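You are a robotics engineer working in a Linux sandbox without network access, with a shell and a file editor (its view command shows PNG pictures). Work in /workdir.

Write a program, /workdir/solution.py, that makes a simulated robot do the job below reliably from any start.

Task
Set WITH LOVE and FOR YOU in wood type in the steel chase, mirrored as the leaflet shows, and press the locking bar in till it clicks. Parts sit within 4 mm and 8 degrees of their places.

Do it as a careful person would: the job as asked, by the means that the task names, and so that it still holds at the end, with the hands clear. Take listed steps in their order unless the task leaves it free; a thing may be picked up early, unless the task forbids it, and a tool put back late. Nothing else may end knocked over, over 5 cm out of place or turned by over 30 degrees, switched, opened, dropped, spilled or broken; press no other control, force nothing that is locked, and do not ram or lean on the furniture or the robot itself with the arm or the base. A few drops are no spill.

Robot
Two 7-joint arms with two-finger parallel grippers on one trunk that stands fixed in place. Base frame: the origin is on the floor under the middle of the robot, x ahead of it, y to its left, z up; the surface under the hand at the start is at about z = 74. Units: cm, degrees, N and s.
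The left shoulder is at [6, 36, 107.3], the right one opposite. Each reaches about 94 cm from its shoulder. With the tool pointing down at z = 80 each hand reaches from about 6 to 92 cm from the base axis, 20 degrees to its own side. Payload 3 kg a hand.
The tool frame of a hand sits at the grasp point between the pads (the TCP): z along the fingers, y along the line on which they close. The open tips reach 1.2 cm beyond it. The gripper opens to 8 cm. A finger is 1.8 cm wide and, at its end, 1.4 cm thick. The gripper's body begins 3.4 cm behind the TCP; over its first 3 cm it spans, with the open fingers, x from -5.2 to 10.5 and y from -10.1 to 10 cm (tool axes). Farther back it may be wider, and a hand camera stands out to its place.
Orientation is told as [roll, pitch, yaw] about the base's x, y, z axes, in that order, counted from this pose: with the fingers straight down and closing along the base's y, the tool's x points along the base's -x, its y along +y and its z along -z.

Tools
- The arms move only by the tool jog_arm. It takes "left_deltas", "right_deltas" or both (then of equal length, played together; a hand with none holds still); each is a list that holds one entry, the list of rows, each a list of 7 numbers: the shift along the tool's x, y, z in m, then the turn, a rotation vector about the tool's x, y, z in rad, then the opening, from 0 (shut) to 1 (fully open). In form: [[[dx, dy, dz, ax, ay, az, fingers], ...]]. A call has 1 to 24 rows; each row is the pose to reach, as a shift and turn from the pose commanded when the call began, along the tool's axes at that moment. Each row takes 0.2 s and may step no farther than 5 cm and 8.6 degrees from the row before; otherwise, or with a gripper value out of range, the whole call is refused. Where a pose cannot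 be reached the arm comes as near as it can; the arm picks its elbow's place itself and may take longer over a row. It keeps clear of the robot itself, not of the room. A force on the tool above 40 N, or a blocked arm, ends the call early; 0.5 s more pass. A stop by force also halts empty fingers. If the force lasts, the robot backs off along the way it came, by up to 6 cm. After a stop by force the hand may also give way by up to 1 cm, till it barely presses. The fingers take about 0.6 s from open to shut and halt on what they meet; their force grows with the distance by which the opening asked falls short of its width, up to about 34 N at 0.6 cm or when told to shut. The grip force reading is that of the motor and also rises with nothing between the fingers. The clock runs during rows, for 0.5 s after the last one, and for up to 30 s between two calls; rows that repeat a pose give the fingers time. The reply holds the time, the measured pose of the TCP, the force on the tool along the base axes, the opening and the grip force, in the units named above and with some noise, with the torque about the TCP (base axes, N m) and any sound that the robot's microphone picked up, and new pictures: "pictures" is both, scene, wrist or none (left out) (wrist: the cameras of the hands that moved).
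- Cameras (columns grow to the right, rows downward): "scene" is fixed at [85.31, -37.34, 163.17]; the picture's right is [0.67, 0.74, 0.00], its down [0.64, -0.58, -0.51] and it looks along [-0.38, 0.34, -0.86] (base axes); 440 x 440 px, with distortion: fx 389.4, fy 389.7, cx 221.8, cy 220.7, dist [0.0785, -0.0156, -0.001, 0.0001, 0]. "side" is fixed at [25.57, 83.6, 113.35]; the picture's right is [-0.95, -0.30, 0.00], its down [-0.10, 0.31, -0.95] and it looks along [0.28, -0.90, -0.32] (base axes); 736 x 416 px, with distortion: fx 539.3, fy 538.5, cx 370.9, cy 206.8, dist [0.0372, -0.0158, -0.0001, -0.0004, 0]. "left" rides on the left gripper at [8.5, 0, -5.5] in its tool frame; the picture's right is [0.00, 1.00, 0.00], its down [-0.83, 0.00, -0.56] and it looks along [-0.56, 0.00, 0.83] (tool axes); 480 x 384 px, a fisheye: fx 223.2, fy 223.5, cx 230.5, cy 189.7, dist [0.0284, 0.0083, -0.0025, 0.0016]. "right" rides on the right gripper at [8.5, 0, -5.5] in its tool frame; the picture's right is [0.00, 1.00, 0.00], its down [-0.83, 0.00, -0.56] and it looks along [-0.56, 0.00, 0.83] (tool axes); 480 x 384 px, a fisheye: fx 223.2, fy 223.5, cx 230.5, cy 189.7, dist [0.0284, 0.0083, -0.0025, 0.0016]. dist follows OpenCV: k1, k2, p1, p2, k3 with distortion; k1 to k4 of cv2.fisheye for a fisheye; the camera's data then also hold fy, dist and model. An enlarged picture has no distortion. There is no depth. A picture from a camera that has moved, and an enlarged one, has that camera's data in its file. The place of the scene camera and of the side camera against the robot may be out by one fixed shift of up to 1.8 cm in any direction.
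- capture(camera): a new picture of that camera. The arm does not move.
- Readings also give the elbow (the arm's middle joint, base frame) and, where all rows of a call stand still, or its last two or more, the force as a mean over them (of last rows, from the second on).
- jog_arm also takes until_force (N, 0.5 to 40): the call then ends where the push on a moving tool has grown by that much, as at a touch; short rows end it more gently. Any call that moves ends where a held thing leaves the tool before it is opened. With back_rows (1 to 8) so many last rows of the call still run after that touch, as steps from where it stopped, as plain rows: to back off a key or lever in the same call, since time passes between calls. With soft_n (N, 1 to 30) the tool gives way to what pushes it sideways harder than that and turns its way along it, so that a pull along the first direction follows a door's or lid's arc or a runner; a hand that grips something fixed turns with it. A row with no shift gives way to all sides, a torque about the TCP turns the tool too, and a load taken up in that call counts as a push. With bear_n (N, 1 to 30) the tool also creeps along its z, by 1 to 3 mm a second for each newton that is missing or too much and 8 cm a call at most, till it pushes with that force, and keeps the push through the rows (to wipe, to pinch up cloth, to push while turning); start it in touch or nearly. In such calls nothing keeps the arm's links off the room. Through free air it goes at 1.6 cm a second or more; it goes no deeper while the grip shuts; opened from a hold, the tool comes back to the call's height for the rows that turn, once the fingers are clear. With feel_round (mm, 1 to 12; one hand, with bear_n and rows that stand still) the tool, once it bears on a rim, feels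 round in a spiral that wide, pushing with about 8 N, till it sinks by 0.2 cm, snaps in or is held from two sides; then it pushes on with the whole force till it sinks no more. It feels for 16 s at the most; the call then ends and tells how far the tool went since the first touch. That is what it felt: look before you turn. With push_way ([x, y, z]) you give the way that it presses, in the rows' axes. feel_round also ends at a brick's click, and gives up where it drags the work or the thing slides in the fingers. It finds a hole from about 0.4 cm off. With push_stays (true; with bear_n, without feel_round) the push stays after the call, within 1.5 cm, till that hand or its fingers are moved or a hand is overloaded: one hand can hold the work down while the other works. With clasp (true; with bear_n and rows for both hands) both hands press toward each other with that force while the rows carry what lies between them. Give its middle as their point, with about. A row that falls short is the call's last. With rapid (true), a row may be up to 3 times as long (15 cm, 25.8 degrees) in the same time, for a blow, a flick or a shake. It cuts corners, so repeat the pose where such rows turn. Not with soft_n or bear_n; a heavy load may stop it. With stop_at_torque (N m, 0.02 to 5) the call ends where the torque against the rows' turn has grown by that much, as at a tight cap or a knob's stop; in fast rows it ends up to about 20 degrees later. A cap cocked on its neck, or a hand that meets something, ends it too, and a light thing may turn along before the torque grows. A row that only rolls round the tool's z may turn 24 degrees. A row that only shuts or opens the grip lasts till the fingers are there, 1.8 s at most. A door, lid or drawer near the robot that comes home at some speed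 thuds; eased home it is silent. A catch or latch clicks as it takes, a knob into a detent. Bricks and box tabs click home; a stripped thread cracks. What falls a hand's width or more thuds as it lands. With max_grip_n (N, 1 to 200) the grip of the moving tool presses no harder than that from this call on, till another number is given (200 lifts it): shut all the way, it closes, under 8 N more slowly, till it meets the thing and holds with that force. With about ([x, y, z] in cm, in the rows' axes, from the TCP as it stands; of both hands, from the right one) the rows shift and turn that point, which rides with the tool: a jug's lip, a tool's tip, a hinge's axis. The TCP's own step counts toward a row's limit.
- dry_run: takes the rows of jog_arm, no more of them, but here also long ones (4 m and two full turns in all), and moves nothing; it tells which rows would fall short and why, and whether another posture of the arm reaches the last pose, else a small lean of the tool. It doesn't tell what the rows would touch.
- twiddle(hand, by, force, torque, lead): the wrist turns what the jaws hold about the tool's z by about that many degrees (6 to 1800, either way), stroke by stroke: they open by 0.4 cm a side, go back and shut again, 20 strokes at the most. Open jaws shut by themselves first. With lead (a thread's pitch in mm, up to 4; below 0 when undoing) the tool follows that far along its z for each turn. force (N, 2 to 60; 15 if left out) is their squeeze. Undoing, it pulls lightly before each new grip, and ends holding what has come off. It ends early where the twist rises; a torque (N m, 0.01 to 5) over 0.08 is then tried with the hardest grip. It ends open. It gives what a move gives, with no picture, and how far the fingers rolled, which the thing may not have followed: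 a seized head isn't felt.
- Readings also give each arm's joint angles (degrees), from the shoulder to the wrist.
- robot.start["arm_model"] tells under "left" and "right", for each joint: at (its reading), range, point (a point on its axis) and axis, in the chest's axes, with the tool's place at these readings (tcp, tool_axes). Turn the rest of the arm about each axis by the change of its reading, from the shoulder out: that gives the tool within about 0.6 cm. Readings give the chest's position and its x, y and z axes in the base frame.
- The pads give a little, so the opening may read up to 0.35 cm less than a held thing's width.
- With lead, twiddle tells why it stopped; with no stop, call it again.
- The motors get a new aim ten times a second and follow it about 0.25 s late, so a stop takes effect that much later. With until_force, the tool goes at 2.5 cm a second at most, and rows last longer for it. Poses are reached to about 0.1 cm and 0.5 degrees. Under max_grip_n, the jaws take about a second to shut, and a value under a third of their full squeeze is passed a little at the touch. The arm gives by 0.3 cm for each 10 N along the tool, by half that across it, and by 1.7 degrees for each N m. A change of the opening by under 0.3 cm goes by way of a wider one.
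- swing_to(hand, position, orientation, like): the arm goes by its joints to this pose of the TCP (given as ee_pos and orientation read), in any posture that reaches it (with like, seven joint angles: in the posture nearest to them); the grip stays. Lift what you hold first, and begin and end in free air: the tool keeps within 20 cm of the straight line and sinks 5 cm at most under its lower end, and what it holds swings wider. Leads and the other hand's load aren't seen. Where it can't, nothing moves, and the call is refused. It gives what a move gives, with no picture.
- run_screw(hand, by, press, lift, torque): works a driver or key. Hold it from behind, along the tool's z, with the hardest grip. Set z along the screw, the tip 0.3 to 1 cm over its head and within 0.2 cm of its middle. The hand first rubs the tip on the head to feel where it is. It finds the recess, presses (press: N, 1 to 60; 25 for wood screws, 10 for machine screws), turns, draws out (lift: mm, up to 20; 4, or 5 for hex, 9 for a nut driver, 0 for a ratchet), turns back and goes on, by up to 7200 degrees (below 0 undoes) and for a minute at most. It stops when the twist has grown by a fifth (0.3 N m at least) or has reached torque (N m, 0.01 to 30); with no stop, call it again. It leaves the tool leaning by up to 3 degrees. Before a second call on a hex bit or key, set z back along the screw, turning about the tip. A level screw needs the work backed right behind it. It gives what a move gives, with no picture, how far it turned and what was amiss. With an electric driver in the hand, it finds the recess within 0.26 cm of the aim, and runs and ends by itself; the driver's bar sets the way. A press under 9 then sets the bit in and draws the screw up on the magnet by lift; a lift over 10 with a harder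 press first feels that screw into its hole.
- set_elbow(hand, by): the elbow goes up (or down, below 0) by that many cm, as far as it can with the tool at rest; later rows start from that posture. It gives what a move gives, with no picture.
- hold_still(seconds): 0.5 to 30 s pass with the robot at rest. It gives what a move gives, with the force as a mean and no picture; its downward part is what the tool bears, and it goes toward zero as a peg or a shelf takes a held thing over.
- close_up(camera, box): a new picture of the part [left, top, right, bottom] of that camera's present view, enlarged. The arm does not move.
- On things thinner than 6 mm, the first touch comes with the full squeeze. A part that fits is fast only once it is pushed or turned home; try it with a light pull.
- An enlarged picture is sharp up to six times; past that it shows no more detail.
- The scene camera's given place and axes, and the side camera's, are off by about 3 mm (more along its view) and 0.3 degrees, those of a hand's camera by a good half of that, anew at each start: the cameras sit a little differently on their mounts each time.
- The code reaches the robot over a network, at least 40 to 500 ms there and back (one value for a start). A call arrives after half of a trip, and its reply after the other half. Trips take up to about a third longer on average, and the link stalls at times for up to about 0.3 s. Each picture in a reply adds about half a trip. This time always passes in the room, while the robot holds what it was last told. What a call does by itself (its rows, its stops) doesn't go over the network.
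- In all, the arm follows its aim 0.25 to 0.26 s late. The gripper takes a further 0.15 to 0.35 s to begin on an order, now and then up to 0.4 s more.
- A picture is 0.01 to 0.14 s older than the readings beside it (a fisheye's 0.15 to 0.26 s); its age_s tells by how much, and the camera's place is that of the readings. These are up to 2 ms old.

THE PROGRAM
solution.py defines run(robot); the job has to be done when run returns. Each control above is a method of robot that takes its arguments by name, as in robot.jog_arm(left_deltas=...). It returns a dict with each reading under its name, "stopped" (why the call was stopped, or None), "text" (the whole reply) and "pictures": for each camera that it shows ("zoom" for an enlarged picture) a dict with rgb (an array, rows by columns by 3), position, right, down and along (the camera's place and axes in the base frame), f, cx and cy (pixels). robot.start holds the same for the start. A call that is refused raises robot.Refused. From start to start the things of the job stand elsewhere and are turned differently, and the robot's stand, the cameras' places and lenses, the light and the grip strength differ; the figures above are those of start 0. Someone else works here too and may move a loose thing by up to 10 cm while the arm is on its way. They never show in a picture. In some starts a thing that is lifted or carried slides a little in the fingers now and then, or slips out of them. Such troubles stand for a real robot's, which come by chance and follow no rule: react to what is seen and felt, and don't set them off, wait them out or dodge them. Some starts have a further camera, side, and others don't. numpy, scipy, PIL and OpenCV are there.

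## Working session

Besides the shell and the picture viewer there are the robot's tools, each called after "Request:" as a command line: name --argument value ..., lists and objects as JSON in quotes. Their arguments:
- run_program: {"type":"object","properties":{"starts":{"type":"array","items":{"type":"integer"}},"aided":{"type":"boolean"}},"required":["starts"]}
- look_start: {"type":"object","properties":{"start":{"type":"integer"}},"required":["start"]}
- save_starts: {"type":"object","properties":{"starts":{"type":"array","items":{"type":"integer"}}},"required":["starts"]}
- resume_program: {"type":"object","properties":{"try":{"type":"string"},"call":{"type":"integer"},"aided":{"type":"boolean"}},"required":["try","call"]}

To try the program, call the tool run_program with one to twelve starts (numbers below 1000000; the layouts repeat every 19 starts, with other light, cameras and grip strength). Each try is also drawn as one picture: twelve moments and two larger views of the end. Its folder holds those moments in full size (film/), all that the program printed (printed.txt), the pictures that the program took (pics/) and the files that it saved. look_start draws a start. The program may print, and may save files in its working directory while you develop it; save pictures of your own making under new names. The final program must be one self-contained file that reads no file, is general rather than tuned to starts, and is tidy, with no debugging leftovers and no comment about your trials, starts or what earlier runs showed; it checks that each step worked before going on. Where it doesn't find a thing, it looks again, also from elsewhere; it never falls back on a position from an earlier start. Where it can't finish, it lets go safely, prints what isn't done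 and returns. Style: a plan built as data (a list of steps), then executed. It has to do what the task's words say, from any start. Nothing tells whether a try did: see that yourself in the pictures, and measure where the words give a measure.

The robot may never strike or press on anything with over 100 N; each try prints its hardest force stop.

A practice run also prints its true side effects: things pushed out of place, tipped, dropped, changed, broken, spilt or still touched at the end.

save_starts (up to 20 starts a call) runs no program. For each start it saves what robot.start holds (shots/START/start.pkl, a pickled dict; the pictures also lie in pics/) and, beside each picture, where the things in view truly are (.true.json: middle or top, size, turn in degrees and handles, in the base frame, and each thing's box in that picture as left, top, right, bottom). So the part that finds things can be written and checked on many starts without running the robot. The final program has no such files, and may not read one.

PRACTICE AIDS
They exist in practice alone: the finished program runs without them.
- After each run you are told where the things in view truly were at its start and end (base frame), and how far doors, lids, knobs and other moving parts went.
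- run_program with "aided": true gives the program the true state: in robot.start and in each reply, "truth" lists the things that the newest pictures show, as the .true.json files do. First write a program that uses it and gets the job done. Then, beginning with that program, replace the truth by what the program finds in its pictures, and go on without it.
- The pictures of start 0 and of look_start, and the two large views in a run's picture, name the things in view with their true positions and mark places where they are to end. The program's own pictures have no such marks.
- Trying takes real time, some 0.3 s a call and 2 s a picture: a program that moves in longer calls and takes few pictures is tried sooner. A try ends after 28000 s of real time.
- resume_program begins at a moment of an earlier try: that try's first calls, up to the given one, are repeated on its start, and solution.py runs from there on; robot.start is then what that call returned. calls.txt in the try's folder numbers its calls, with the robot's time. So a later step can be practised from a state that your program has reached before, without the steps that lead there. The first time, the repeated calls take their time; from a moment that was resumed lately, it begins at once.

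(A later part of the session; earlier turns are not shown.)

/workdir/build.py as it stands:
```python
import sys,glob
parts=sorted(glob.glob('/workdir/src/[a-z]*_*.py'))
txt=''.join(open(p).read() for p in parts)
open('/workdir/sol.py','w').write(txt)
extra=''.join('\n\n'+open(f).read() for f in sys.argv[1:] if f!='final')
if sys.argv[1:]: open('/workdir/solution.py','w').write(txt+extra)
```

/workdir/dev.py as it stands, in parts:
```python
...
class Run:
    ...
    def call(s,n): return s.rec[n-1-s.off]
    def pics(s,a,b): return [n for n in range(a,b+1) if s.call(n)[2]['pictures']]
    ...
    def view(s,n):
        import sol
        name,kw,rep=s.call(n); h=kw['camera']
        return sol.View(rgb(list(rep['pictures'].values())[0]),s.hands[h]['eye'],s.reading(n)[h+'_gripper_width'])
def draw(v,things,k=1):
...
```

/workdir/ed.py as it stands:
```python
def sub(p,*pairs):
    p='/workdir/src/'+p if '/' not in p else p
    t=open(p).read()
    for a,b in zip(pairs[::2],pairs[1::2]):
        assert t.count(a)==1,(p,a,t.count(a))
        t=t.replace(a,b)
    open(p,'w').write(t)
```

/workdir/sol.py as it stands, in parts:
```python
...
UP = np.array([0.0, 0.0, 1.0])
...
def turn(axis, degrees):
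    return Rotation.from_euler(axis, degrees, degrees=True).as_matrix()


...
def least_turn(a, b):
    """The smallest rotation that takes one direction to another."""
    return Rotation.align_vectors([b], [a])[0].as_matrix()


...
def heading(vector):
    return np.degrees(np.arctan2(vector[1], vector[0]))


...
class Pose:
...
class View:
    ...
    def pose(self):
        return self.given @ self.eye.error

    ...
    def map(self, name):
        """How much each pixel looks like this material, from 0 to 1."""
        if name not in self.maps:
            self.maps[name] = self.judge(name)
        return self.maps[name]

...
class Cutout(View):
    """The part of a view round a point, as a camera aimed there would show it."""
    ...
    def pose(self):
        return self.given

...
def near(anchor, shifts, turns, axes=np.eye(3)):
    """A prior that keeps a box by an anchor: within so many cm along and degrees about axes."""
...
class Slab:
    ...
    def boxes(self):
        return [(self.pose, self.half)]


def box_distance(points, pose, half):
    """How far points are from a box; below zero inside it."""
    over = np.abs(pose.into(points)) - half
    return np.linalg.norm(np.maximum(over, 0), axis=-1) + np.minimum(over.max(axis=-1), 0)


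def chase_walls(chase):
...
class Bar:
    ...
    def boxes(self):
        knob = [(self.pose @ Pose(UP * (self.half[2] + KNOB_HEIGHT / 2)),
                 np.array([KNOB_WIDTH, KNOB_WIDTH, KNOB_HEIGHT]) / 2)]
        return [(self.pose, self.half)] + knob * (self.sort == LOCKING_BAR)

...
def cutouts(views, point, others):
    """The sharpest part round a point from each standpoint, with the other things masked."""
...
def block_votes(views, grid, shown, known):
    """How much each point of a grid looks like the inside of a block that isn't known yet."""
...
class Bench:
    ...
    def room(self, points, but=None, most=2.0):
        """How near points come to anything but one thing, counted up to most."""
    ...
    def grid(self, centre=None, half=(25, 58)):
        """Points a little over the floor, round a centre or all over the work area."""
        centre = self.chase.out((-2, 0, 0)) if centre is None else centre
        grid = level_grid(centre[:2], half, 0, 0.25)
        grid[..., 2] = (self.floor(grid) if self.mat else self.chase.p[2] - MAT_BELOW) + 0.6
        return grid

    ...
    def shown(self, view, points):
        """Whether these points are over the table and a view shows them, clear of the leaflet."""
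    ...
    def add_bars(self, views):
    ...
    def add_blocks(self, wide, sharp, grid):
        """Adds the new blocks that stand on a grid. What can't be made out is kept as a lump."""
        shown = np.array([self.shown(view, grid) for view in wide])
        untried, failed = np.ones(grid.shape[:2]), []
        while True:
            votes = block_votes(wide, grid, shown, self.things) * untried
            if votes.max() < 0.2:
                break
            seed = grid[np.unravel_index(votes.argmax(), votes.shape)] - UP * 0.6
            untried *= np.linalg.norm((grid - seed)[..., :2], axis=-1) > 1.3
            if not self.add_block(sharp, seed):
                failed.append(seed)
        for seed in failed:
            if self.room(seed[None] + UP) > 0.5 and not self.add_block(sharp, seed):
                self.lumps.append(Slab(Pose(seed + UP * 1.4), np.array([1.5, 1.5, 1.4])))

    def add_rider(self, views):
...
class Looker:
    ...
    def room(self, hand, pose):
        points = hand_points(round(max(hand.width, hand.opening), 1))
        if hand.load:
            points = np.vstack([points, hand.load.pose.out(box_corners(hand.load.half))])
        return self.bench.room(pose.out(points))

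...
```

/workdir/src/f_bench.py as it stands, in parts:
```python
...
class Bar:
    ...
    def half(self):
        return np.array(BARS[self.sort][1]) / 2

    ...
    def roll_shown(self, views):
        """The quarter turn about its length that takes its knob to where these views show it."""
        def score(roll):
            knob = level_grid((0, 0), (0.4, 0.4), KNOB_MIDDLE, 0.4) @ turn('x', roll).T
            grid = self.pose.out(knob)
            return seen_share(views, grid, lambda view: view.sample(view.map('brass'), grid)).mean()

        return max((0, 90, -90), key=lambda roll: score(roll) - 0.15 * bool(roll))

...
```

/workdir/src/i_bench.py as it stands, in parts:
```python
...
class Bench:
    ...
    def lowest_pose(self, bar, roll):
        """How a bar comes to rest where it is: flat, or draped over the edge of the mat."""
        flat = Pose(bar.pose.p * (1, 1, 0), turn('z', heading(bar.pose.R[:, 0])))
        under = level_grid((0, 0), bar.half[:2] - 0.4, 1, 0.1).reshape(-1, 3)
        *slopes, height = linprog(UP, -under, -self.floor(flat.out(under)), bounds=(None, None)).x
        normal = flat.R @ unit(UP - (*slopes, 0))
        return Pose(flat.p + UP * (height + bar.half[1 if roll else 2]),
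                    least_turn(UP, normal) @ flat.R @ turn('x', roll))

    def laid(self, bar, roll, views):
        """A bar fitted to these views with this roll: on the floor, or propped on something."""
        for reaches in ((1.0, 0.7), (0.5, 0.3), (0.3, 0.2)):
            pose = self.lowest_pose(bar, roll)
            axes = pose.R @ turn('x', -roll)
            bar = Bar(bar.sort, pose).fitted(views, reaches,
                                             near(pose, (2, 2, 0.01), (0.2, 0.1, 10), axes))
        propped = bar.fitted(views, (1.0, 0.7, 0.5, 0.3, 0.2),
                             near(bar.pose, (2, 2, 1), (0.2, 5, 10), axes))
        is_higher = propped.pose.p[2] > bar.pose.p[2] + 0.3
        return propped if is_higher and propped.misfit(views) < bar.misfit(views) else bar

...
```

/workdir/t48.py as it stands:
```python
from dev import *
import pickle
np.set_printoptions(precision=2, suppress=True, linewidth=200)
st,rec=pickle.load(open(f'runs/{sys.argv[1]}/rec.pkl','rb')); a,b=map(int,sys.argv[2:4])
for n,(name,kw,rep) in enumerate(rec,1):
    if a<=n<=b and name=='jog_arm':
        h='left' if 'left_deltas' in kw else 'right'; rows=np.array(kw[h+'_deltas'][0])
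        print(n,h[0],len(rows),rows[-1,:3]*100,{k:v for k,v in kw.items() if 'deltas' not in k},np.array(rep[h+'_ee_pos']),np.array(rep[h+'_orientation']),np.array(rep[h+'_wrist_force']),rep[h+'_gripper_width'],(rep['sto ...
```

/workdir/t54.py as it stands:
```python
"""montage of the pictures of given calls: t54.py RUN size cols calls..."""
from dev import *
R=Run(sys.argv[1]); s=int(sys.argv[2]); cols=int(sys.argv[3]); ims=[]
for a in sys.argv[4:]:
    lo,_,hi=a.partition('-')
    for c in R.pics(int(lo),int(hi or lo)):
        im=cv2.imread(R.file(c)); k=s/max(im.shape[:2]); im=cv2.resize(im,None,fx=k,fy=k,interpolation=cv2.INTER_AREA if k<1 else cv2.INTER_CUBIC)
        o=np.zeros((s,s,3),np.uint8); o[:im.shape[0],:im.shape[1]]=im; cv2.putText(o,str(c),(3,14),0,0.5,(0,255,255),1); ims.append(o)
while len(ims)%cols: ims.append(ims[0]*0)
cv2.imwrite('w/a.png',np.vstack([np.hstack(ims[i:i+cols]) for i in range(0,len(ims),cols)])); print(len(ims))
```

```bash
cd /workdir; cat ed.py; cat t66.py; python3 - <<'EOF'
from ed import sub
sub('f_bench.py','''"""The quarter turn about its length that takes its knob to where these views show it."""''','''"""The turn about its length that takes its knob to where these views show it."""''',
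'''return max((0, 90, -90), key=''','''return max((0, 90, -90, 45, -45), key=''')
sub('i_bench.py','''        return Pose(flat.p + UP * (height + bar.half[1 if roll else 2]),
                    least_turn(UP, normal) @ flat.R @ turn('x', roll))''','''        return Pose(flat.p + UP * (height + np.abs(turn('x', roll)[2]) @ bar.half),
                    least_turn(UP, normal) @ flat.R @ turn('x', roll))''',
'''near(bar.pose, (2, 2, 1), (0.2, 5, 10), axes))''','''near(bar.pose, (2, 2, 1), (10 if roll % 90 else 0.2, 5, 10), axes))''')
EOF
python3 build.py; grep -n "def laid" -A 14 src/i_bench.py; ls runs | tr '\n' ' '
```

```text
def sub(p,*pairs):
    p='/workdir/src/'+p if '/' not in p else p
    t=open(p).read()
    for a,b in zip(pairs[::2],pairs[1::2]):
        assert t.count(a)==1,(p,a,t.count(a))
        t=t.replace(a,b)
    open(p,'w').write(t)
"""replay add_rider on the recorded chase views: t66.py RUN:a:b:state ..."""
from dev import *
from sol import *
import time
np.set_printoptions(precision=2, suppress=True, linewidth=220)
for a in sys.argv[1:]:
    run,a,k=a.split(':'); R=Run(run,int(k)); B=R.bench; a=int(a)
    views=[R.view(c) for c in R.pics(a,a+45) if R.call(c)[0]=='close_up'][:10]
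    B.things=B.in_chase(); n=len(B.things); t=time.time(); B.add_rider(views)
    print(run,a,[(b.sort,B.chase.into(b.pose.p),round(b.pose.R[2,2],2),[r.sort for r in b.rivals]) for b in B.things[n:]],round(time.time()-t))
148:    def laid(self, bar, roll, views):
149-        """A bar fitted to these views with this roll: on the floor, or propped on something."""
150-        for reaches in ((1.0, 0.7), (0.5, 0.3), (0.3, 0.2)):
151-            pose = self.lowest_pose(bar, roll)
152-            axes = pose.R @ turn('x', -roll)
153-            bar = Bar(bar.sort, pose).fitted(views, reaches,
154-                                             near(pose, (2, 2, 0.01), (0.2, 0.1, 10), axes))
155-        propped = bar.fitted(views, (1.0, 0.7, 0.5, 0.3, 0.2),
156-                             near(bar.pose, (2, 2, 1), (10 if roll % 90 else 0.2, 5, 10), axes))
157-        is_higher = propped.pose.p[2] > bar.pose.p[2] + 0.3
158-        return propped if is_higher and propped.misfit(views) < bar.misfit(views) else bar
159-
160-    def add_bars(self, views):
161-        for sort in BARS.keys() - {thing.sort for thing in self.things}:
162-            grid = self.grid()
002_start1 003_start0 004_start0 005_start0 006_start0 007_start0 007_start19 008_start0 008_start1 008_start2 008_start3 008_start4 008_start5 008_start6 008_start7 008_start8 008_start9 009_start0 009_start2 009_start3 010_start0 010_start2 010_start3 011_start0 011_start2 011_start3 012_start0 012_start3 012_start6 012_start9 013_start0 013_start3 013_start6 013_start9 014_start0 014_start3 014_start6 014_start9 015_start28 015_start38 015_start4 015_start5 016_start10 016_start11 016_start20 016_start21 016_start23 016_start24 016_start26 016_start27 017_start12 017_start13 017_start14 017_start15 017_start16 017_start17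 017_start18 017_start43 017_start45 017_start46 017_start48 018_start100 018_start101 018_start102 018_start103 018_start104 018_start105 018_start106 018_start48 019_start110 019_start111 019_start112 019_start113 019_start114 019_start115 019_start116 019_start48 020_start100 020_start101 020_start102 020_start104 021_start101 021_start102 021_start104 022_start113 022_start200 022_start201 022_start202 022_start203 022_start204 022_start205 022_start48 023_start206 023_start207 023_start208 023_start209 023_start210 023_start211 023_start212 023_start213 
```

```bash
cd /workdir; for s in 207 208 209 211 213; do echo == $s; grep -n '!!\|TEST DROP\|DROPS' runs/023_start$s/log.txt | cut -c1-170; done
```

```text
== 207
45:[ 162  228.3] DROPS {2: (np.float64(2.5893275447908284), 2.3353931055851076, 4.5), 11: (np.float64(0.9565845975562918), -0.7551794880696501, 4.5), 19: (1.5667412043373
89:[ 288  395.1] TEST DROP (np.float64(2.5893275447908284), 2.3353931055851076, 4.5)
90:[ 290  397.4] !! the I was dropped for a test
252:[ 702  942.7] TEST DROP (np.float64(0.9565845975562918), -0.7551794880696501, 4.5)
253:[ 704  945.0] !! the F was dropped for a test
289:[ 889 1177.7] !! no F was found
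309:[ 993 1299.9] !! no F was found
323:[1097 1426.7] !! no F was found
337:[1201 1549.0] !! no F was found
507:[1724 2242.0] TEST DROP (1.5667412043373403, 0.6113185449729261, 4.5)
508:[1726 2244.5] !! the locking bar was dropped for a test
545:[1864 2410.5] !! the locking bar did not click
== 208
41:[ 134  175.8] DROPS {13: (np.float64(0.7327979090627824), 1.3248352989975354, 4.5), 3: (np.float64(-0.058764413109273446), -2.2849836203222846, 4.5), 19: (0.0530428142
88:[ 259  340.1] TEST DROP (np.float64(-0.058764413109273446), -2.2849836203222846, 4.5)
89:[ 261  342.4] !! the T was dropped for a test
124:[ 420  562.2] !! no I was found
185:[ 590  788.2] !! the fingers did not get hold of the L
292:[ 914 1217.5] !! the heart slipped out of the fingers
328:[1034 1360.7] !! the F has slid in the fingers
390:[1249 1633.4] TEST DROP (np.float64(0.7327979090627824), 1.3248352989975354, 4.5)
391:[1251 1635.8] !! the R was dropped for a test
524:[1684 2206.8] TEST DROP (0.05304281426197299, -1.2836387953529638, 4.5)
525:[1686 2209.2] !! the locking bar was dropped for a test
552:[1806 2344.2] !! the locking bar is not where it was
== 209
49:[ 180  261.4] DROPS {12: (np.float64(-0.3964396042124354), -1.4320139964904743, 4.5), 1: (np.float64(0.8116616011504041), -2.247301848505552, 4.5), 19: (-0.86653268462
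55:[ 193  280.0] !! the spacing bar does not sit in its place
69:[ 272  408.1] TEST DROP (np.float64(0.8116616011504041), -2.247301848505552, 4.5)
70:[ 274  410.6] !! the W was dropped for a test
303:[ 941 1432.0] TEST DROP (np.float64(-0.3964396042124354), -1.4320139964904743, 4.5)
304:[ 943 1434.6] !! the O was dropped for a test
492:[1529 2304.7] TEST DROP (-0.8665326846283516, 4.588560259059891, 4.5)
493:[1531 2307.3] !! the locking bar was dropped for a test
527:[1675 2521.4] !! there is no way to take hold of the W
== 211
45:[ 152  227.1] !! the spacing bar is not where it was
60:[ 226  326.5] DROPS {7: (np.float64(0.29167352689581283), -0.09974214452048669, 4.5), 2: (np.float64(-0.873481476564968), -0.3335090276165724, 4.5), 19: (1.46644955833
96:[ 321  474.8] TEST DROP (np.float64(-0.873481476564968), -0.3335090276165724, 4.5)
97:[ 323  477.4] !! the I was dropped for a test
211:[ 658 1012.5] TEST DROP (np.float64(0.29167352689581283), -0.09974214452048669, 4.5)
212:[ 660 1015.0] !! the O was dropped for a test
475:[1338 2036.9] TEST DROP (1.4664495583338972, 0.7597277604446049, 4.5)
476:[1340 2039.4] !! the locking bar was dropped for a test
561:[1596 2432.3] !! the fingers met something on the way to the F
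590:[1698 2561.8] !! the fingers met something on the way to the F
== 213
53:[ 172  246.8] DROPS {8: (np.float64(-1.3737249716880016), 1.1740266462849158, 4.5), 15: (np.float64(-2.2313104720700285), -2.48402138026125, 4.5), 19: (-0.912452438862
185:[ 520  759.1] TEST DROP (np.float64(-1.3737249716880016), 1.1740266462849158, 4.5)
186:[ 522  761.4] !! the V was dropped for a test
310:[1011 1507.4] !! the heart slipped out of the fingers
372:[1195 1772.2] !! the O has slid in the fingers
453:[1444 2116.9] TEST DROP (np.float64(-2.2313104720700285), -2.48402138026125, 4.5)
454:[1446 2119.4] !! the Y was dropped for a test
512:[1660 2425.4] !! the U slipped out of the fingers
560:[1848 2667.1] TEST DROP (-0.9124524388620161, -7.507429636448274, 4.5)
561:[1850 2669.6] !! the locking bar was dropped for a test
605:[2017 2917.5] !! the W is not where it was
```

```bash
cd /workdir; ./lq 023_start207 700 1400 190 | cut -c1-190 | head -90
```

```text
700 in hand: moved [0.0 0.0 0. ] [0. 0. 0.] w 2.4 mf 0.0 0.0993722839208112
702 TEST DROP (np.float64(0.965845975562918), -0.751794880696501, 4.5)
704 !! the F was dropped for a test
704 > check_chase
738 chase [48.3 0.4 76.1] 0.06794515829826609
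758 inspect sp 0.0,0.0 0; W 0.2,-0.0 0; I 0.0,-0.1 0; T 0.0,-0.0 0; H -0.0,-0.0 -0; sp 0.0,0.0 0; L 0.0,-0.1 0; O -0.0,-0.2 0; V 0.0,-0.3 0; E 0.0,0.0 0; he 0.0,-0.0 -0 mf [0.0, 0.0, 0.0, 0.
758 > look_into_place F
761 = False [0.4, 0.4, 0.5, 0.4, 0.5, 0.5]
761 > survey
784 I@[49.7 -4.9 76.2] yaw-90
784 T@[49.7 -3.2 76.2] yaw-90
784 H@[49.7 -1.2 76.2] yaw-89
784 space@[49.6 0.6 76.2] yaw-89
784 L@[49.7 2.2 76.2] yaw-90
784 O@[43.9 17.4 75.9] yaw-90
784 O@[49.6 4.3 76.2] yaw-89
784 V@[49.7 6.5 76.2] yaw-89
784 E@[49.6 8.6 76.2] yaw-89
784 heart@[45.3 -7.7 76.2] yaw-89
784 ==== STEP 11 F [-3.0 -6.1]
784 > survey
808 > study Y@[54.7 24.2 75.9] yaw105
820 = [Y@[54.7 24.3 75.9] yaw106] mf 0.0
820 > study U@[50.9 18.6 75.9] yaw-19
832 = [U@[51.0 18.7 75.9] yaw-19] mf 0.0
832 > study S@[ 47.9 -21. 75.9] yaw-84
846 = [S@[ 48.0 -20.9 75.9] yaw-83] mf 0.1
846 > study O@[61.7 30.3 75.0] yaw-173
863 = [O@[61.7 30.4 75.0] yaw-173] mf 0.0
863 > study R@[37.9 27.9 75.9] yaw36
875 = [R@[37.9 28.0 75.9] yaw35] mf 0.0
875 > study heart@[60. 24.9 75.0] yaw97
889 = [heart@[59.9 25.0 75.0] yaw98] mf 0.0
889 !! no F was found
889 > check_chase
926 chase [48.3 0.4 76.1] 0.06794515829826609
943 inspect sp 0.0,0.0 0; W 0.0,-0.0 0; I -0.0,-0.0 0; T -0.0,-0.0 0; H 0.0,0.0 -0; sp 0.0,0.0 -0; L -0.0,0.0 0; O 0.0,-0.0 -0; V -0.0,0.0 0; E -0.0,-0.0 -0; he -0.0,-0.0 -0 mf [0.0, 0.0, 0.
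943 > look_into_place F
946 = False [0.4, 0.4, 0.4, 0.4, 0.5, 0.5]
946 > survey
969 Y@[54.7 24.3 75.9] yaw106
969 U@[51.0 18.7 75.9] yaw-19
969 S@[ 48.0 -20.9 75.9] yaw-83
969 O@[61.7 30.4 75.0] yaw-173
969 R@[37.9 28.0 75.9] yaw35
969 heart@[59.9 25.0 75.0] yaw98
969 ==== STEP 11 F [-3.0 -6.1]
969 > survey
993 !! no F was found
993 > check_chase
1030 chase [48.3 0.4 76.1] 0.06794515829826609
1047 inspect sp 0.0,0.0 0; W 0.0,0.0 0; I 0.0,-0.0 0; T 0.0,-0.0 0; H -0.0,0.0 -0; sp -0.0,0.0 0; L -0.0,-0.0 0; O 0.0,-0.0 -0; V 0.0,-0.0 0; E 0.0,-0.0 -0; he 0.0,0.0 -0 mf [0.0, 0.0, 0.0, 
1047 > look_into_place F
1050 = False [0.4, 0.4, 0.4, 0.4, 0.4, 0.5]
1050 > survey
1073 ==== STEP 11 F [-3.0 -6.1]
1073 > survey
1097 !! no F was found
1097 > check_chase
1133 chase [48.3 0.4 76.1] 0.06794515829826609
1150 inspect sp 0.0,0.0 0; W -0.0,0.0 -0; I -0.0,0.0 -0; T -0.0,0.0 -0; H 0.0,-0.0 -0; sp 0.0,0.0 0; L 0.0,-0.0 0; O -0.0,-0.0 0; V -0.0,-0.0 0; E -0.0,-0.0 0; he -0.0,0.0 0 mf [0.0, 0.0, 0.
1150 > look_into_place F
1153 = False [0.4, 0.4, 0.4, 0.4, 0.4, 0.5]
1153 > survey
1177 ==== STEP 11 F [-3.0 -6.1]
1177 > survey
1201 !! no F was found
1201 > check_chase
1238 chase [48.3 0.4 76.1] 0.06794515829826609
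1255 inspect sp 0.0,0.0 0; W -0.0,-0.0 0; I -0.0,-0.0 0; T -0.0,-0.0 -0; H 0.0,-0.0 0; sp 0.0,0.0 -0; L 0.0,-0.0 0; O 0.0,0.0 -0; V 0.0,0.0 -0; E 0.0,0.0 0; he -0.0,-0.0 -0 mf [0.0, 0.0, 0.0
1255 > look_into_place F
1258 = False [0.4, 0.4, 0.5, 0.4, 0.5, 0.5]
1258 > survey
1281 ==== STEP 11 F [-3.0 -6.1]
1281 > survey
1305 > study L@[43.5 -3.4 77.0] tilt90 yaw31 rivspace(-1),F(1),F(1),E(1),L(1),E(1)
1319 = [F@[43.6 -3.4 77.2] tilt91 yaw-56] mf 0.0
1319 F@[43.6 -3.4 77.2] tilt91 yaw-56
1325 > pick right F@[43.6 -3.4 77.2] tilt91 yaw-56 take [43.1 -3.0 77.7] yaw-218 lean50.0 open4.1 leave [ 37.4 -13.8 76.8] yaw-20 lean-30.0
1327 = True F@[43.5 -3.4 77.2] tilt91 yaw-51 mf 0.0
1336 > put_down right [ 37.8 -14.0 76.1] yaw-20 lean-11.4
1340 jog 2.5} [ 37.4 -13.9 76.7] [ 0. -30. -20.] F [ 0.7 -0.1 0.2] w 2.5 STOP13
1345 > study F@[ 37.8 -14.0 76.0] tilt11 yaw-20
1357 = [F@[ 37.7 -13.9 75.9] yaw-19] mf 0.1
1358 > pick right F@[ 37.7 -13.9 75.9] yaw-19 take [ 37.5 -13.9 77.5] yaw-199 open4.1 leave [45.2 -5.5 77.8] yaw-270
1360 = True F@[ 37.6 -14.0 75.9] yaw-20 mf 0.0
1369 in hand: moved [-0.1 -0. -0. ] [-0. -0.0 0. ] w 2.4 mf 0.0 0.00970239535446406
1375 jog 3.0} [45.2 -5.0 77.8] [ 0. 0.2 90.1] F [-0.3 -0.2 0.5] w 2.4 STOP10
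1376 wiggle from 0.0 at [0.0 0.5 0.0]
1382 left F F@[45.2 -5.7 76.2] yaw-90 [-3.0 -6.1 0.1] mf 0.0
```

```bash
cd /workdir; ./lq 023_start208 255 600 190 | cut -c1-190 | head -70
```

```text
257 in hand: moved [0.1 0.0 0.0] [ 0. -0.1 0. ] w 2.4 mf 0.0 0.0216983291371023
259 TEST DROP (np.float64(-0.08764413109273446), -2.249836203222846, 4.5)
261 !! the T was dropped for a test
261 > check_chase
297 chase [53.2 0.5 76.0] 0.07058424155028566
305 inspect sp 0.0,0.0 0; W 0.0,-0.0 0; I GONE mf [0.1, 0.1, 0.1, 0.4, 0.6, 0.4, 0.1, 0.4, 0.4, 0.5, 0.3, 0.6, 0.4, 0.4, 0.5, 0.5, 0.6, 0.5, 0.6, 0.5, 0.5]
305 RIDER T@[54.6 -5.2 78.5] tilt2 yaw-90 rivW(-0),W(-0)
305 > look_into_place I
308 = False [0.4, 0.6, 0.2, 0.6, 0.4, 0.4]
308 > look_into_place T
311 = False [0.5, 0.5, 0.5, 0.5, 0.5, 0.5]
311 > survey
332 spacing bar@[52.2 0.5 75.7] yaw-89
332 W@[54.7 -7.0 76.2] yaw-90
332 T@[54.6 -5.2 78.5] tilt2 yaw-90 rivW(-0),W(-0)
332 ==== STEP 2 I [ 1.3 -5.3]
333 > pick right T@[54.6 -5.2 78.5] tilt2 yaw-90 rivW(-0),W(-0) take [54.6 -5.2 79.0] yaw-180 roll-1.8 open3.6 leave [ 45.7 -15.4 76.4] yaw-180
335 = True T@[54.7 -5.1 78.5] tilt2 yaw-91 rivW(-0),W(-0) mf 0.0
346 > put_down right [ 45.7 -15.4 75.9] yaw-90
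349 jog 2.5} [ 46.1 -15.3 76.3] [ -0.4 -0.4 -179.8] F [ 0.7 -0.3 -0.4] w 1.9 STOP12
354 > study T@[ 46.0 -15.3 75.8] yaw-89 rivW(-0),W(-0)
366 = [T@[ 45.9 -15.3 75.9] yaw-90] mf 0.0
366 > survey
390 T@[ 45.9 -15.3 75.9] yaw-90
390 > study space@[31.7 -2.2 74.9] yaw-62
402 = [space@[31.7 -2.3 74.9] yaw119] mf 0.0
402 > study space@[ 36.7 -30.1 75.8] yaw-142
420 = [space@[ 36.7 -30.1 75.8] yaw-142] mf 0.0
420 !! no I was found
420 > check_chase
457 chase [53.2 0.5 76.0] 0.07058424155028566
461 inspect sp 0.0,0.0 0; W -0.0,-0.0 -0 mf [0.0, 0.0, 0.0, 0.2, 0.3, 0.4, 0.0]
461 > look_into_place I
464 = True [0.0, 0.0, 0.3, 0.4, 0.3, 0.0]
464 > look_into_place T
467 = False [0.5, 0.5, 0.6, 0.5, 0.5, 0.5]
467 > survey
487 space@[31.7 -2.3 74.9] yaw119
487 space@[ 36.7 -30.1 75.8] yaw-142
487 I@[54.6 -4.7 76.2] yaw-90
487 ==== STEP 3 T [ 1.3 -3.7 ]
488 > pick right T@[ 45.9 -15.3 75.9] yaw-90 take [ 45.9 -15.2 77.4] yaw89 open4.1 leave [54.6 -3.0 77.7] yaw-270
490 = True T@[ 45.9 -15.4 75.9] yaw-90 mf 0.0
504 in hand: moved [0.0 0.0 0.0] [ 0. -0.0 0. ] w 2.4 mf 0.0 0.0973552211582307
510 jog 3.0} [54.6 -2.5 77.8] [ 0. 0. 90.1] F [ 0.1 -0.3 0. ] w 2.4 STOP10
511 wiggle from 0.0 at [-0.0 0.3 0.0]
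517 left T T@[54.6 -3.1 76.2] yaw-90 [ 1.3 -3.7 0.1] mf 0.0
517 ==== STEP 4 H [ 1.3 -1.5]
519 > pick left H@[51.3 36.9 75.0] yaw-15 take [51.2 36.9 76.5] yaw-15 open4.1 leave [54.6 -1. 77.7] yaw-90
521 = True H@[51.3 36.9 75.0] yaw-15 mf 0.0
533 in hand: moved [ 0.0 -0. 0.0] [-0. -0.1 -0. ] w 2.4 mf 0.0 0.0014873140857393
540 jog 3.0} [54.8 -0.4 77.7] [ 0. 0.1 -89.9] F [0.3 0.2 0. ] w 2.4 STOP9
541 wiggle from 0.0 at [0.2 0.5 0.0]
547 left H H@[54.5 -1.0 76.2] yaw-89 [ 1.2 -1.5 0.1] mf 0.0
547 ==== STEP 5 space [1.3 0.2]
548 > pick left space@[31.7 -2.3 74.9] yaw119 take [32. -2.7 76.5] yaw-240 open3.5 leave [54.6 1.2 77.7] yaw-90
550 = True space@[31.8 -2.3 74.9] yaw118 mf 0.0
563 in hand: moved [-0.0 -0. 0.0] [ 0. -0.0 -0. ] w 2.4 mf 0.0 0.01939321832242714
569 jog 3.0} [54.8 1.8 77.8] [ -0.1 -0.2 -89.9] F [-0.4 -0.8 1.3] w 2.4 STOP10
570 wiggle from 0.0 at [0.1 0.6 0. ]
576 left space space@[54.5 0.7 76.1] yaw-89 [1.2 0.1 0.1 ] mf 0.0
576 ==== STEP 6 L [1.3 1.9]
578 > pick right L@[ 49.6 -28.2 75.9] yaw-31 take [ 49.4 -28.1 77.4] yaw-211 open4.1 leave [54.6 2.6 77.7] yaw-270
580 = True L@[ 49.7 -28.3 75.9] yaw-31 mf 0.0
590 !! the fingers did not get hold of the L
591 > check_chase
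```

```bash
cd /workdir; cat > t70.py <<'EOF'
"""votes round a point in surveys: t70.py RUN state x y a:b ..."""
from dev import *
from sol import *
np.set_printoptions(precision=2, suppress=True, linewidth=220)
R=Run(sys.argv[1],int(sys.argv[2])); B=R.bench; xy=np.array(sys.argv[3:5],float); rows=[]
B.things=[t for t in B.things if t.sort!='F']
for ab in sys.argv[5:]:
    a,b=map(int,ab.split(':')); wide=[R.view(k) for k in R.pics(a,b) if R.call(k)[0]=='capture']; sharp=[R.view(k) for k in R.pics(a,b) if R.call(k)[0]=='close_up']
    out=[]
    for dz in (0,0.5,1.0,1.5,2):
        g=B.grid(xy,(4,4))+UP*dz; v=block_votes(wide,g,np.array([B.shown(w,g) for w in wide]),B.things); out.append((round(v.max(),2),g[np.unravel_index(v.argmax(),v.shape)]))
    print(ab,len(wide),len(sharp),out, 'cutouts',len(cutouts(sharp,np.r_[xy,77],B.things)))
    rows.append(np.hstack([draw(Cutout(w,np.r_[xy,77],4),[]) for w in wide]))
cv2.imwrite('w/a.png',rows[0])
EOF
OMP_NUM_THREADS=1 python3 t70.py 023_start207 11 43.5 -3.4 761:784 784:808 946:969 1281:1305
```

```text
761:784 6 4 [(np.float64(0.4), array([43.75, -3.9 , 75.52])), (np.float64(0.77), array([43.75, -3.65, 76.02])), (np.float64(0.88), array([43.5 , -3.4 , 76.52])), (np.float64(0.91), array([43.25, -3.4 , 77.02])), (np.float64(0.89), array([43.25, -3.4 , 77.52]))] cutouts 3
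784:808 6 4 [(np.float64(0.46), array([43.75, -3.9 , 75.52])), (np.float64(0.77), array([43.75, -3.65, 76.02])), (np.float64(0.87), array([43.75, -3.4 , 76.52])), (np.float64(0.9), array([43.5 , -3.4 , 77.02])), (np.float64(0.89), array([43.25, -3.4 , 77.52]))] cutouts 3
946:969 6 4 [(np.float64(0.38), array([43.75, -3.9 , 75.52])), (np.float64(0.74), array([43.75, -3.65, 76.02])), (np.float64(0.88), array([43.75, -3.4 , 76.52])), (np.float64(0.9), array([43.5 , -3.4 , 77.02])), (np.float64(0.89), array([43.25, -3.4 , 77.52]))] cutouts 3
1281:1305 6 4 [(np.float64(0.46), array([43.75, -3.65, 75.52])), (np.float64(0.8), array([43.75, -3.65, 76.02])), (np.float64(0.88), array([43.75, -3.4 , 76.52])), (np.float64(0.9), array([43.25, -3.4 , 77.02])), (np.float64(0.89), array([43.25, -3.4 , 77.52]))] cutouts 3
```

View /workdir/w/a.png

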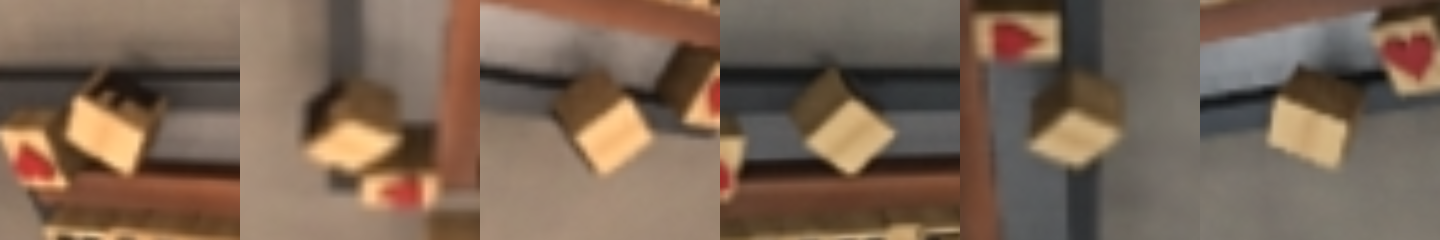

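```bash
cd /workdir; python3 - <<'EOF'
from ed import sub
sub('i_bench.py','''        for seed in failed:
            if self.room(seed[None] + UP) > 0.5''','''        for seed in failed:
            if min(box_distance(seed + UP, *wall.boxes()[0]) for wall in chase_walls(self.chase)) < 0.6:
                seed[2] = self.chase.p[2]  # it may lie on top of the wall
            if self.room(seed[None] + UP) > 0.5''')
sub('i_bench.py','''            if min(box_distance(seed + UP, *wall.boxes()[0]) for wall in chase_walls(self.chase)) < 0.6:
''','''            if any(box_distance(seed + UP, *wall.boxes()[0]) < 0.6
                   for wall in chase_walls(self.chase)):
''')
EOF
python3 build.py
cat > t71.py <<'EOF'
"""replay surveys: t71.py RUN state drop_sort a:b ..."""
from dev import *
from sol import *
np.set_printoptions(precision=2, suppress=True, linewidth=220)
R=Run(sys.argv[1],int(sys.argv[2])); B=R.bench; T0=[t for t in B.things if t.sort not in sys.argv[3].split(',')]
def roll_of(p): 
    ax=turn('z',heading(p.R[:,0])); return round(np.degrees(np.arctan2(-(p.R[:,2]@ax[:,1]),p.R[2,2])))
for ab in sys.argv[4:]:
    a,b=map(int,ab.split(':')); wide=[R.view(k) for k in R.pics(a,b) if R.call(k)[0]=='capture']; sharp=[R.view(k) for k in R.pics(a,b) if R.call(k)[0]=='close_up']
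    B.things=list(T0); B.lumps=[]; B.add_bars(wide); B.add_blocks(wide,sharp,B.grid())
    print(ab,[(t.sort,t.pose.p,round(t.pose.R[2,2],2),roll_of(t.pose)) for t in B.things[len(T0):]],'lumps',[l.pose.p for l in B.lumps])
EOF
export OMP_NUM_THREADS=1; python3 t71.py 023_start207 11 F 761:784 784:808 946:969 1281:1305 & python3 t71.py 023_start206 19 "locking bar" 1215:1234; python3 t71.py 023_start210 19 "locking bar" 1398:1417; wait
```

```text
1215:1234 [('locking bar', array([47.51, -3.86, 77.01]), np.float64(0.76), 41)] lumps [array([52.31, -3.17, 77.52])]
1398:1417 [('locking bar', array([ 47.86, -14.84,  77.12]), np.float64(0.66), -49)] lumps []
761:784 [('F', array([43.52, -3.43, 77.02]), np.float64(0.01), 89)] lumps []
784:808 [] lumps [array([43.83, -3.78, 77.52])]
946:969 [('space', array([43.59, -3.45, 76.8 ]), np.float64(-0.01), 90)] lumps []
1281:1305 [] lumps [array([43.83, -3.78, 77.52])]
```

```bash
cd /workdir; python3 t48.py 023_start208 578 591 | cut -c1-200; ./lq 023_start208 591 680 150 | head -20;  echo; ./lq 023_start209 170 270 150 | head -30; echo; ./lq 023_start207 1830 1900 150 | head -30
```

```text
579 r 20 [-12.51  23.75  19.8 ] {} [ 49.39 -28.24  83.27] [  0.2  -0.3 148.6] [-0.1  0.3  0.3] 4.09 
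582 r 3 [ 0.16 -0.14  3.61] {} [ 49.64 -28.19  79.72] [ -0.3   0.1 148.5] [-0.6  0.   0.1] 4.09 
583 r 2 [-0.02  0.01  0.02] {} [ 49.68 -28.12  79.73] [ -0.3   0.1 148.6] [0.1 0.1 0.7] 4.09 
584 r 2 [-0.02  0.04  0.02] {} [ 49.56 -28.14  79.71] [ -0.3   0.1 148.5] [ 0.1 -0.6  0.9] 4.09 
585 r 9 [0.02 0.02 2.21] {'until_force': 3.0} [ 49.56 -28.03  77.62] [  0.2   0.1 148.5] [ 0.8 -0.4 -0.3] 4.09 
586 r 2 [0. 0. 0.] {} [ 49.56 -28.03  77.63] [  0.2   0.1 148.5] [ 0.3 -0.6 -0.4] 4.09 
587 r 2 [0.1  0.11 0.14] {} [ 49.57 -28.21  77.52] [  0.2   0.1 148.5] [ 0.  -0.6 -0.1] 4.09 
588 r 1 [0. 0. 0.] {} [ 49.56 -28.19  77.52] [ -0.1  -0.2 148.5] [-0.1 -0.6  0.9] 0.0 
589 r 2 [0. 0. 0.] {} [ 49.56 -28.2   77.52] [ -0.1  -0.2 148.5] [-0.2 -0.8  0.1] 0.0 
590 r 1 [0. 0. 0.] {} [ 49.56 -28.2   77.52] [ -0.1  -0.2 148.5] [-0.1 -0.5  0.4] 4.14 
591 r 8 [ 0. -0. -4.] {} [ 49.6  -28.16  81.52] [ -0.1  -0.2 148.5] [ 0.1 -0.7 -0.5] 4.14 
591 > check_chase
625 chase [53.2 0.5 76.0] 0.07058424155028566
635 inspect sp 0.0,0.0 0; W -0.0,-0.0 0; I -0.0,-0.1 -0; T 0.0,-0.0 -0; H -0.0,-0.1 -0; sp 0.0,-0.0 0 mf [0.0, 0.0, 0.0, 0.2, 0.4, 0.4, 0.0, 0.0, 0.0, 0.0
635 > look_into_place L
638 = False [0.6, 0.6, 0.6, 0.6, 0.6, 0.6]
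638 > survey
661 T@[54.6 -3.2 76.2] yaw-90
661 H@[54.5 -1.1 76.2] yaw-89
661 space@[54.5 0.6 76.1] yaw-89
661 L@[ 44.7 -26.8 75.9] yaw-30
661 ==== STEP 6 L [1.3 1.9]
667 > pick right L@[ 44.7 -26.8 75.9] yaw-30 take [ 44.7 -26.8 76.4] yaw59 open3.5 leave [ 39.7 -22.9 76.4] yaw-0
669 = True L@[ 44.6 -26.9 75.9] yaw-31 mf 0.0
680 > put_down right [ 39.7 -22.9 75.9] yaw-90

179 in hand: moved [-0.0 0.0 0.0] [ 0.0 -0.3 0.3] w 1.5 mf 0.0 0.0
180 DROPS {12: (np.float64(-0.364396042124354), -1.420139964904743, 4.5), 1: (np.float64(0.816616011504041), -2.27301848505552, 4.5), 19: (-0.865326846283
184 jog 3.0} [62.3 1.4 77.3 ] [ 0. -0.1 -89.5] F [-0.6 0.6 0.9] w 1.5 STOP15
185 wiggle from 0.5 at [-0.0 -0.1 0.5]
193 left spacing bar H@[44.0 12.4 75.5] tilt28 yaw79 [-19.3 11.9 -0.6] mf 0.0
193 !! the spacing bar does not sit in its place
193 > check_chase
229 chase [63.4 0.5 76.1] -0.03212534676805044
229 > survey
252 spacing bar@[62.4 0.5 75.8] yaw89
252 ==== STEP 1 W [ 1.3 -7.6]
255 > pick left W@[58.0 15.4 75.9] yaw-17 take [58.0 15.4 77.5] yaw-17 open4.1 leave [64.7 -7.1 77.8] yaw-90
257 = True W@[58.0 15.4 75.9] yaw-17 mf 0.0
270 in hand: moved [0.0 0.0 0.0] [0. 0.0 0. ] w 2.4 mf 0.1 0.0578544061302682

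1832 inspect sp 0.0,0.0 0; W 0.0,0.0 -0; I 0.0,-0.0 -0; T -0.0,0.0 -0; H 0.0,-0.0 0; sp 0.0,0.0 0; L 0.0,-0.0 -0; O 0.0,0.0 -0; V 0.0,0.0 -0; E 0.0,-0.0 -0
1833 > pick left locking bar@[53.2 1.0 76.8] tilt17 yaw90 take [53.5 1.0 78.9] yaw-179 lean-16.7 open3.2 leave [51.9 0.4 77.9] yaw0
1838 = True locking bar@[53.0 1.0 76.7] tilt17 yaw89 mf 0.0
1850 in hand: moved [-0.1 0.0 -0.0] [-0.0 0.0 -0.3] w 1.5 mf 0.4 0.4103448275862066
1857 jog 3.0} [51.8 0.4 78.6] [ 0.2 -0.2 -0.3] F [ 0.6 0.5 -2.1] w 1.5 STOP5
1858 wiggle from 0.9 at [-0. -0.0 0.9]
1864 !! the locking bar did not click
1866 > put_down left [36.3 0.9 75.5] yaw-89
1869 jog 2.5} [36.5 0.8 77.7 ] [-0.1 0.1 -0.3] F [ 0.8 -0.8 0. ] w 1.5 STOP12
1874 > check_chase
```

```bash
cd /workdir; python3 t48.py 023_start207 1850 1866 | cut -c1-200; grep -n "in hand\|wiggle\|SOUND\|inspect " runs/023_start207/log.txt | tail -12 | cut -c1-420; python3 t48.py 023_start207 2005 2030 | cut -c1-200
```

```text
1851 l 2 [0.15 0.02 1.65] {} [53.85  0.43 80.77] [ 0.2  0.  -0.3] [-0.6  0.6  0.3] 1.52 
1852 l 7 [-0.    0.01  1.75] {'until_force': 3.0} [53.9   0.41 79.03] [ 0.1  0.  -0.3] [ 1.1  0.  -0.4] 1.52 
1853 l 18 [ 2.08 -0.01 -0.  ] {'until_force': 4} [51.9   0.47 79.07] [-0.2 -0.1 -0.4] [ 3.2 -0.1 -0.5] 1.52 
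1854 l 2 [-0.08  0.    0.  ] {} [51.92  0.48 79.06] [-0.3  0.1 -0.3] [ 0.1  0.1 -0.1] 1.52 
1855 l 2 [ 0.02 -0.01  0.01] {} [51.92  0.48 79.05] [-0.3  0.1 -0.3] [ 1.4  0.6 -0.8] 1.52 
1856 l 2 [ 0.02 -0.01  0.01] {} [51.88  0.41 79.  ] [ 0.1 -0.3 -0.3] [ 2.9 -0.1 -0.3] 1.52 
1857 l 15 [0.01 0.02 1.44] {'until_force': 3.0} [51.89  0.46 78.68] [ 0.2 -0.2 -0.3] [ 0.6  0.5 -2.1] 1.52 stopped in row 5 (
1858 l 1 [0. 0. 0.] {} [51.85  0.44 78.8 ] [ 0.1 -0.4 -0.3] [ 2.8  0.  -0.8] 1.52 
1859 l 8 [ 0.06  0.08 -0.06] {'bear_n': 4} [51.86  0.51 78.11] [-0.3 -0.3 -0.3] [3.3 0.  0.8] 1.52 
1860 l 6 [-0.05 -0.05 -0.02] {'bear_n': 7} [51.89  0.45 78.01] [-0.1 -0.1 -0.3] [2.  1.4 4.8] 1.52 
1861 l 8 [0. 0. 0.] {'bear_n': 15} [51.92  0.4  78.  ] [-0.2 -0.2 -0.3] [-1.1  1.3 13.3] 1.52 
1862 l 8 [0. 0. 0.] {'bear_n': 22} [51.98  0.36 77.99] [-0.2 -0.3 -0.4] [-2.7  3.7 21.2] 1.52 
1863 l 8 [0. 0. 0.] {'bear_n': 30} [52.02  0.35 77.98] [-0.2 -0.4 -0.4] [-5.3  6.  29.2] 1.52 
1864 l 8 [0. 0. 0.] {'bear_n': 30} [52.03  0.36 77.98] [-0.2 -0.5 -0.3] [-3.9  4.6 30.6] 1.52 
1865 l 8 [-0.03  0.   -4.  ] {} [51.78  0.53 80.45] [-0.1  0.1 -0.3] [-0.7 -0.2 -0.2] 1.52 
514:[1785 2295.4] inspect sp 0.00,0.00 0; W 0.01,-0.03 -0; I 0.03,-0.01 0; T 0.04,-0.01 -0; H -0.00,0.04 0; sp -0.04,0.00 0; L -0.03,0.00 0; O 0.01,-0.03 -0; V -0.02,-0.02 -0; E -0.01,0.00 -0; he 0.03,-0.01 0; F 0.02,-0.01 0; O 0.03,-0.00 -0; R -0.03,0.01 0; sp -0.06,-0.03 0; Y -0.03,0.00 -0; O -0.01,-0.00 -0; U -0.01,-0.00 0; he -0.01,-0.01 -0 mf [0.03, 0.03, 0.04, 0.17, 0.41, 0.45, 0.03, 0.02, 0.02, 0.15, 0.29, 0.4
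528:[1832 2356.9] inspect sp 0.00,0.00 0; W 0.01,0.01 -0; I 0.01,-0.00 -0; T -0.00,0.00 -0; H 0.05,-0.06 0; sp 0.05,0.02 0; L 0.02,-0.03 -0; O 0.08,0.01 -0; V 0.03,0.01 -0; E 0.03,-0.00 -0; he -0.00,-0.00 -0; F 0.00,-0.00 0; O -0.00,-0.01 0; R 0.02,-0.03 -0; sp 0.06,-0.05 0; Y 0.02,-0.03 -0; O 0.04,-0.00 -0; U 0.03,-0.00 0; he 0.03,0.00 -0; lo 0.00,0.00 0 mf [0.03, 0.03, 0.03, 0.18, 0.34, 0.45, 0.03, 0.04, 0.03, 0.18
533:[1850 2383.3] in hand: moved [-0.14  0.01 -0.06] [-0.03  0.07 -0.36] w 1.52 mf 0.43 0.43103448275862066
537:[1858 2397.4] wiggle from 0.92 at [-0.   -0.01  0.92]
540:[1860 2401.5] wiggle -> None [ 0.03 -0.01  0.13]
553:[1934 2479.0] inspect sp 0.00,0.00 0; W -0.01,0.01 -0; I -0.01,0.03 -0; T -0.01,0.02 -0; H -0.04,0.07 -0; sp 0.01,0.07 -0; L -0.02,0.06 0; O -0.04,0.08 0; V -0.02,0.04 -0; E -0.01,0.04 0; he -0.04,-0.02 -0; F 0.02,-0.02 -0; O 0.02,-0.00 -0; R -0.02,-0.01 0; sp -0.03,-0.05 0; Y -0.01,-0.02 -0; O -0.05,-0.03 0; U -0.04,-0.03 -0; he -0.04,-0.03 0 mf [0.03, 0.03, 0.03, 0.17, 0.39, 0.45, 0.03, 0.03, 0.03, 0.04, 0.3, 0
559:[1986 2531.9] inspect sp 0.00,0.00 0; W -0.01,0.01 -0; I -0.02,-0.03 -0; T -0.04,-0.02 -0; H -0.02,-0.04 -0; sp -0.02,0.01 -0; L -0.01,-0.00 -0; O 0.01,-0.03 0; V -0.01,0.00 0; E -0.02,-0.01 0; he -0.03,-0.02 0; F -0.03,-0.02 0; O -0.03,-0.02 0; R -0.01,-0.01 -0; sp -0.01,-0.04 0; Y -0.01,-0.01 0; O -0.01,-0.00 -0; U -0.01,0.00 -0; he -0.01,-0.01 0 mf [0.02, 0.02, 0.02, 0.2, 0.35, 0.45, 0.02, 0.01, 0.02, 0.02, 0.
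570:[2020 2574.5] in hand: moved [-0.04  0.02  0.08] [-0.06  0.33  0.17] w 1.48 mf 0.05 0.051724137931034475
573:[2029 2591.6] SOUND ['heard: snap']
575:[2030 2592.4] wiggle from -0.09 at [ 0.1   0.03 -0.09]
576:[2030 2592.4] wiggle -> None [ 0.1   0.03 -0.09]
579:[2059 2609.8] inspect sp 0.00,0.00 0; W -0.14,0.00 -0; I -0.14,0.04 -0; T -0.12,0.03 -0; H -0.12,0.01 0; sp -0.15,0.00 0; L -0.11,0.02 0; O -0.13,0.01 0; V -0.12,0.00 0; E -0.12,0.01 0; he -0.12,0.04 0; F -0.12,0.04 0; O -0.13,0.03 0; R -0.09,0.02 0; sp -0.12,-0.04 -0; Y -0.10,0.02 0; O -0.10,0.01 -0; U -0.10,0.02 -0; he -0.10,0.02 0; lo 0.00,0.00 0 mf [0.03, 0.04, 0.03, 0.4, 0.13, 0.45, 0.03, 0.03, 0.24, 0.02, 0
2007 l 3 [-0.17 -0.05  3.58] {} [36.55  0.87 79.84] [-0.1 -0.3  0.1] [-0.3 -0.5 -0.4] 3.24 
2008 l 2 [ 0.02  0.   -0.01] {} [36.54  0.87 79.85] [-0.1 -0.3  0.1] [0.7 0.7 0.1] 3.24 
2009 l 2 [ 0.02  0.   -0.01] {} [36.54  0.86 79.86] [0.2 0.1 0.1] [-0.2 -0.1 -0.5] 3.24 
2010 l 9 [0.02 0.   2.2 ] {'until_force': 3.0} [36.61  0.8  77.68] [0.2 0.1 0. ] [-0.5 -0.7 -0.7] 3.24 
2011 l 2 [0. 0. 0.] {} [36.62  0.81 77.68] [0.2 0.1 0.1] [ 0.1  0.1 -0.4] 3.24 
2012 l 2 [0.05 0.03 0.  ] {} [36.55  0.88 77.68] [0.2 0.1 0.1] [ 0.2 -0.2  0.1] 3.24 
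2013 l 1 [0. 0. 0.] {} [36.54  0.88 77.68] [-0.1 -0.3  0.1] [-0.1  0.6  0.1] 1.48 
2014 l 2 [0. 0. 0.] {} [36.54  0.88 77.68] [-0.1 -0.3  0.1] [-0.1  0.2 -0.1] 1.48 
2015 l 6 [ 0.03  0.01 -6.  ] {} [36.49  0.85 83.61] [-0.1 -0.3  0.1] [-0.2 -0.2 -0.6] 1.48 
2017 l 14 [-17.53  -0.44   1.2 ] {} [54.03  0.48 82.45] [-0.3  0.1  0. ] [ 1.  0. -1.] 1.48 
2021 l 2 [ 0.06 -0.02  1.5 ] {} [53.95  0.53 81.03] [ 0.1 -0.2  0. ] [ 0.2 -0.4 -0.9] 1.48 
2022 l 2 [-0.01 -0.03  0.03] {} [54.05  0.5  80.97] [ 0.1 -0.2  0. ] [ 0.4  0.3 -1.7] 1.48 
2023 l 2 [ 0.03 -0.02  0.  ] {} [54.03  0.46 80.94] [-0.1 -0.5  0.4] [ 0.4  0.7 -0.3] 1.48 
2024 l 7 [ 0.04 -0.    1.74] {'until_force': 3.0} [53.98  0.4  79.2 ] [-0.1 -0.5  0.4] [-0.4  0.1 -0.7] 1.48 
2025 l 18 [ 2.08  0.01 -0.01] {'until_force': 4} [51.94  0.4  79.29] [-0.1 -0.6  0.2] [ 1.1 -0.3 -0.3] 1.48 
2026 l 2 [-0.08 -0.    0.  ] {} [51.95  0.4  79.26] [-0.1 -0.5  0.3] [ 0.3 -0.7 -1.9] 1.48 
2027 l 2 [-0.01  0.02  0.02] {} [51.96  0.4  79.24] [-0.1 -0.5  0.3] [ 0.7  0.4 -0.8] 1.48 
2028 l 2 [-0.    0.02  0.01] {} [51.96  0.4  79.24] [-0.1 -0.5  0.3] [ 1.  -0.2 -0.2] 1.48 
2029 l 15 [0.01 0.02 1.46] {'until_force': 3.0} [52.07  0.49 77.98] [-0.4 -0.3  0.2] [ 3.  -0.8 -2.4] 1.48 stopped in row 15 
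2030 l 1 [0. 0. 0.] {} [52.07  0.49 77.98] [-0.4 -0.3  0.2] [ 2.8 -0.5 -2.6] 1.48 
```

```bash
cd /workdir; python3 t54.py 023_start207 360 4 1849-1850 1836-1838; cp w/a.png w/b.png; python3 t54.py 023_start209 360 4 186-194
```

```text
8
4
```

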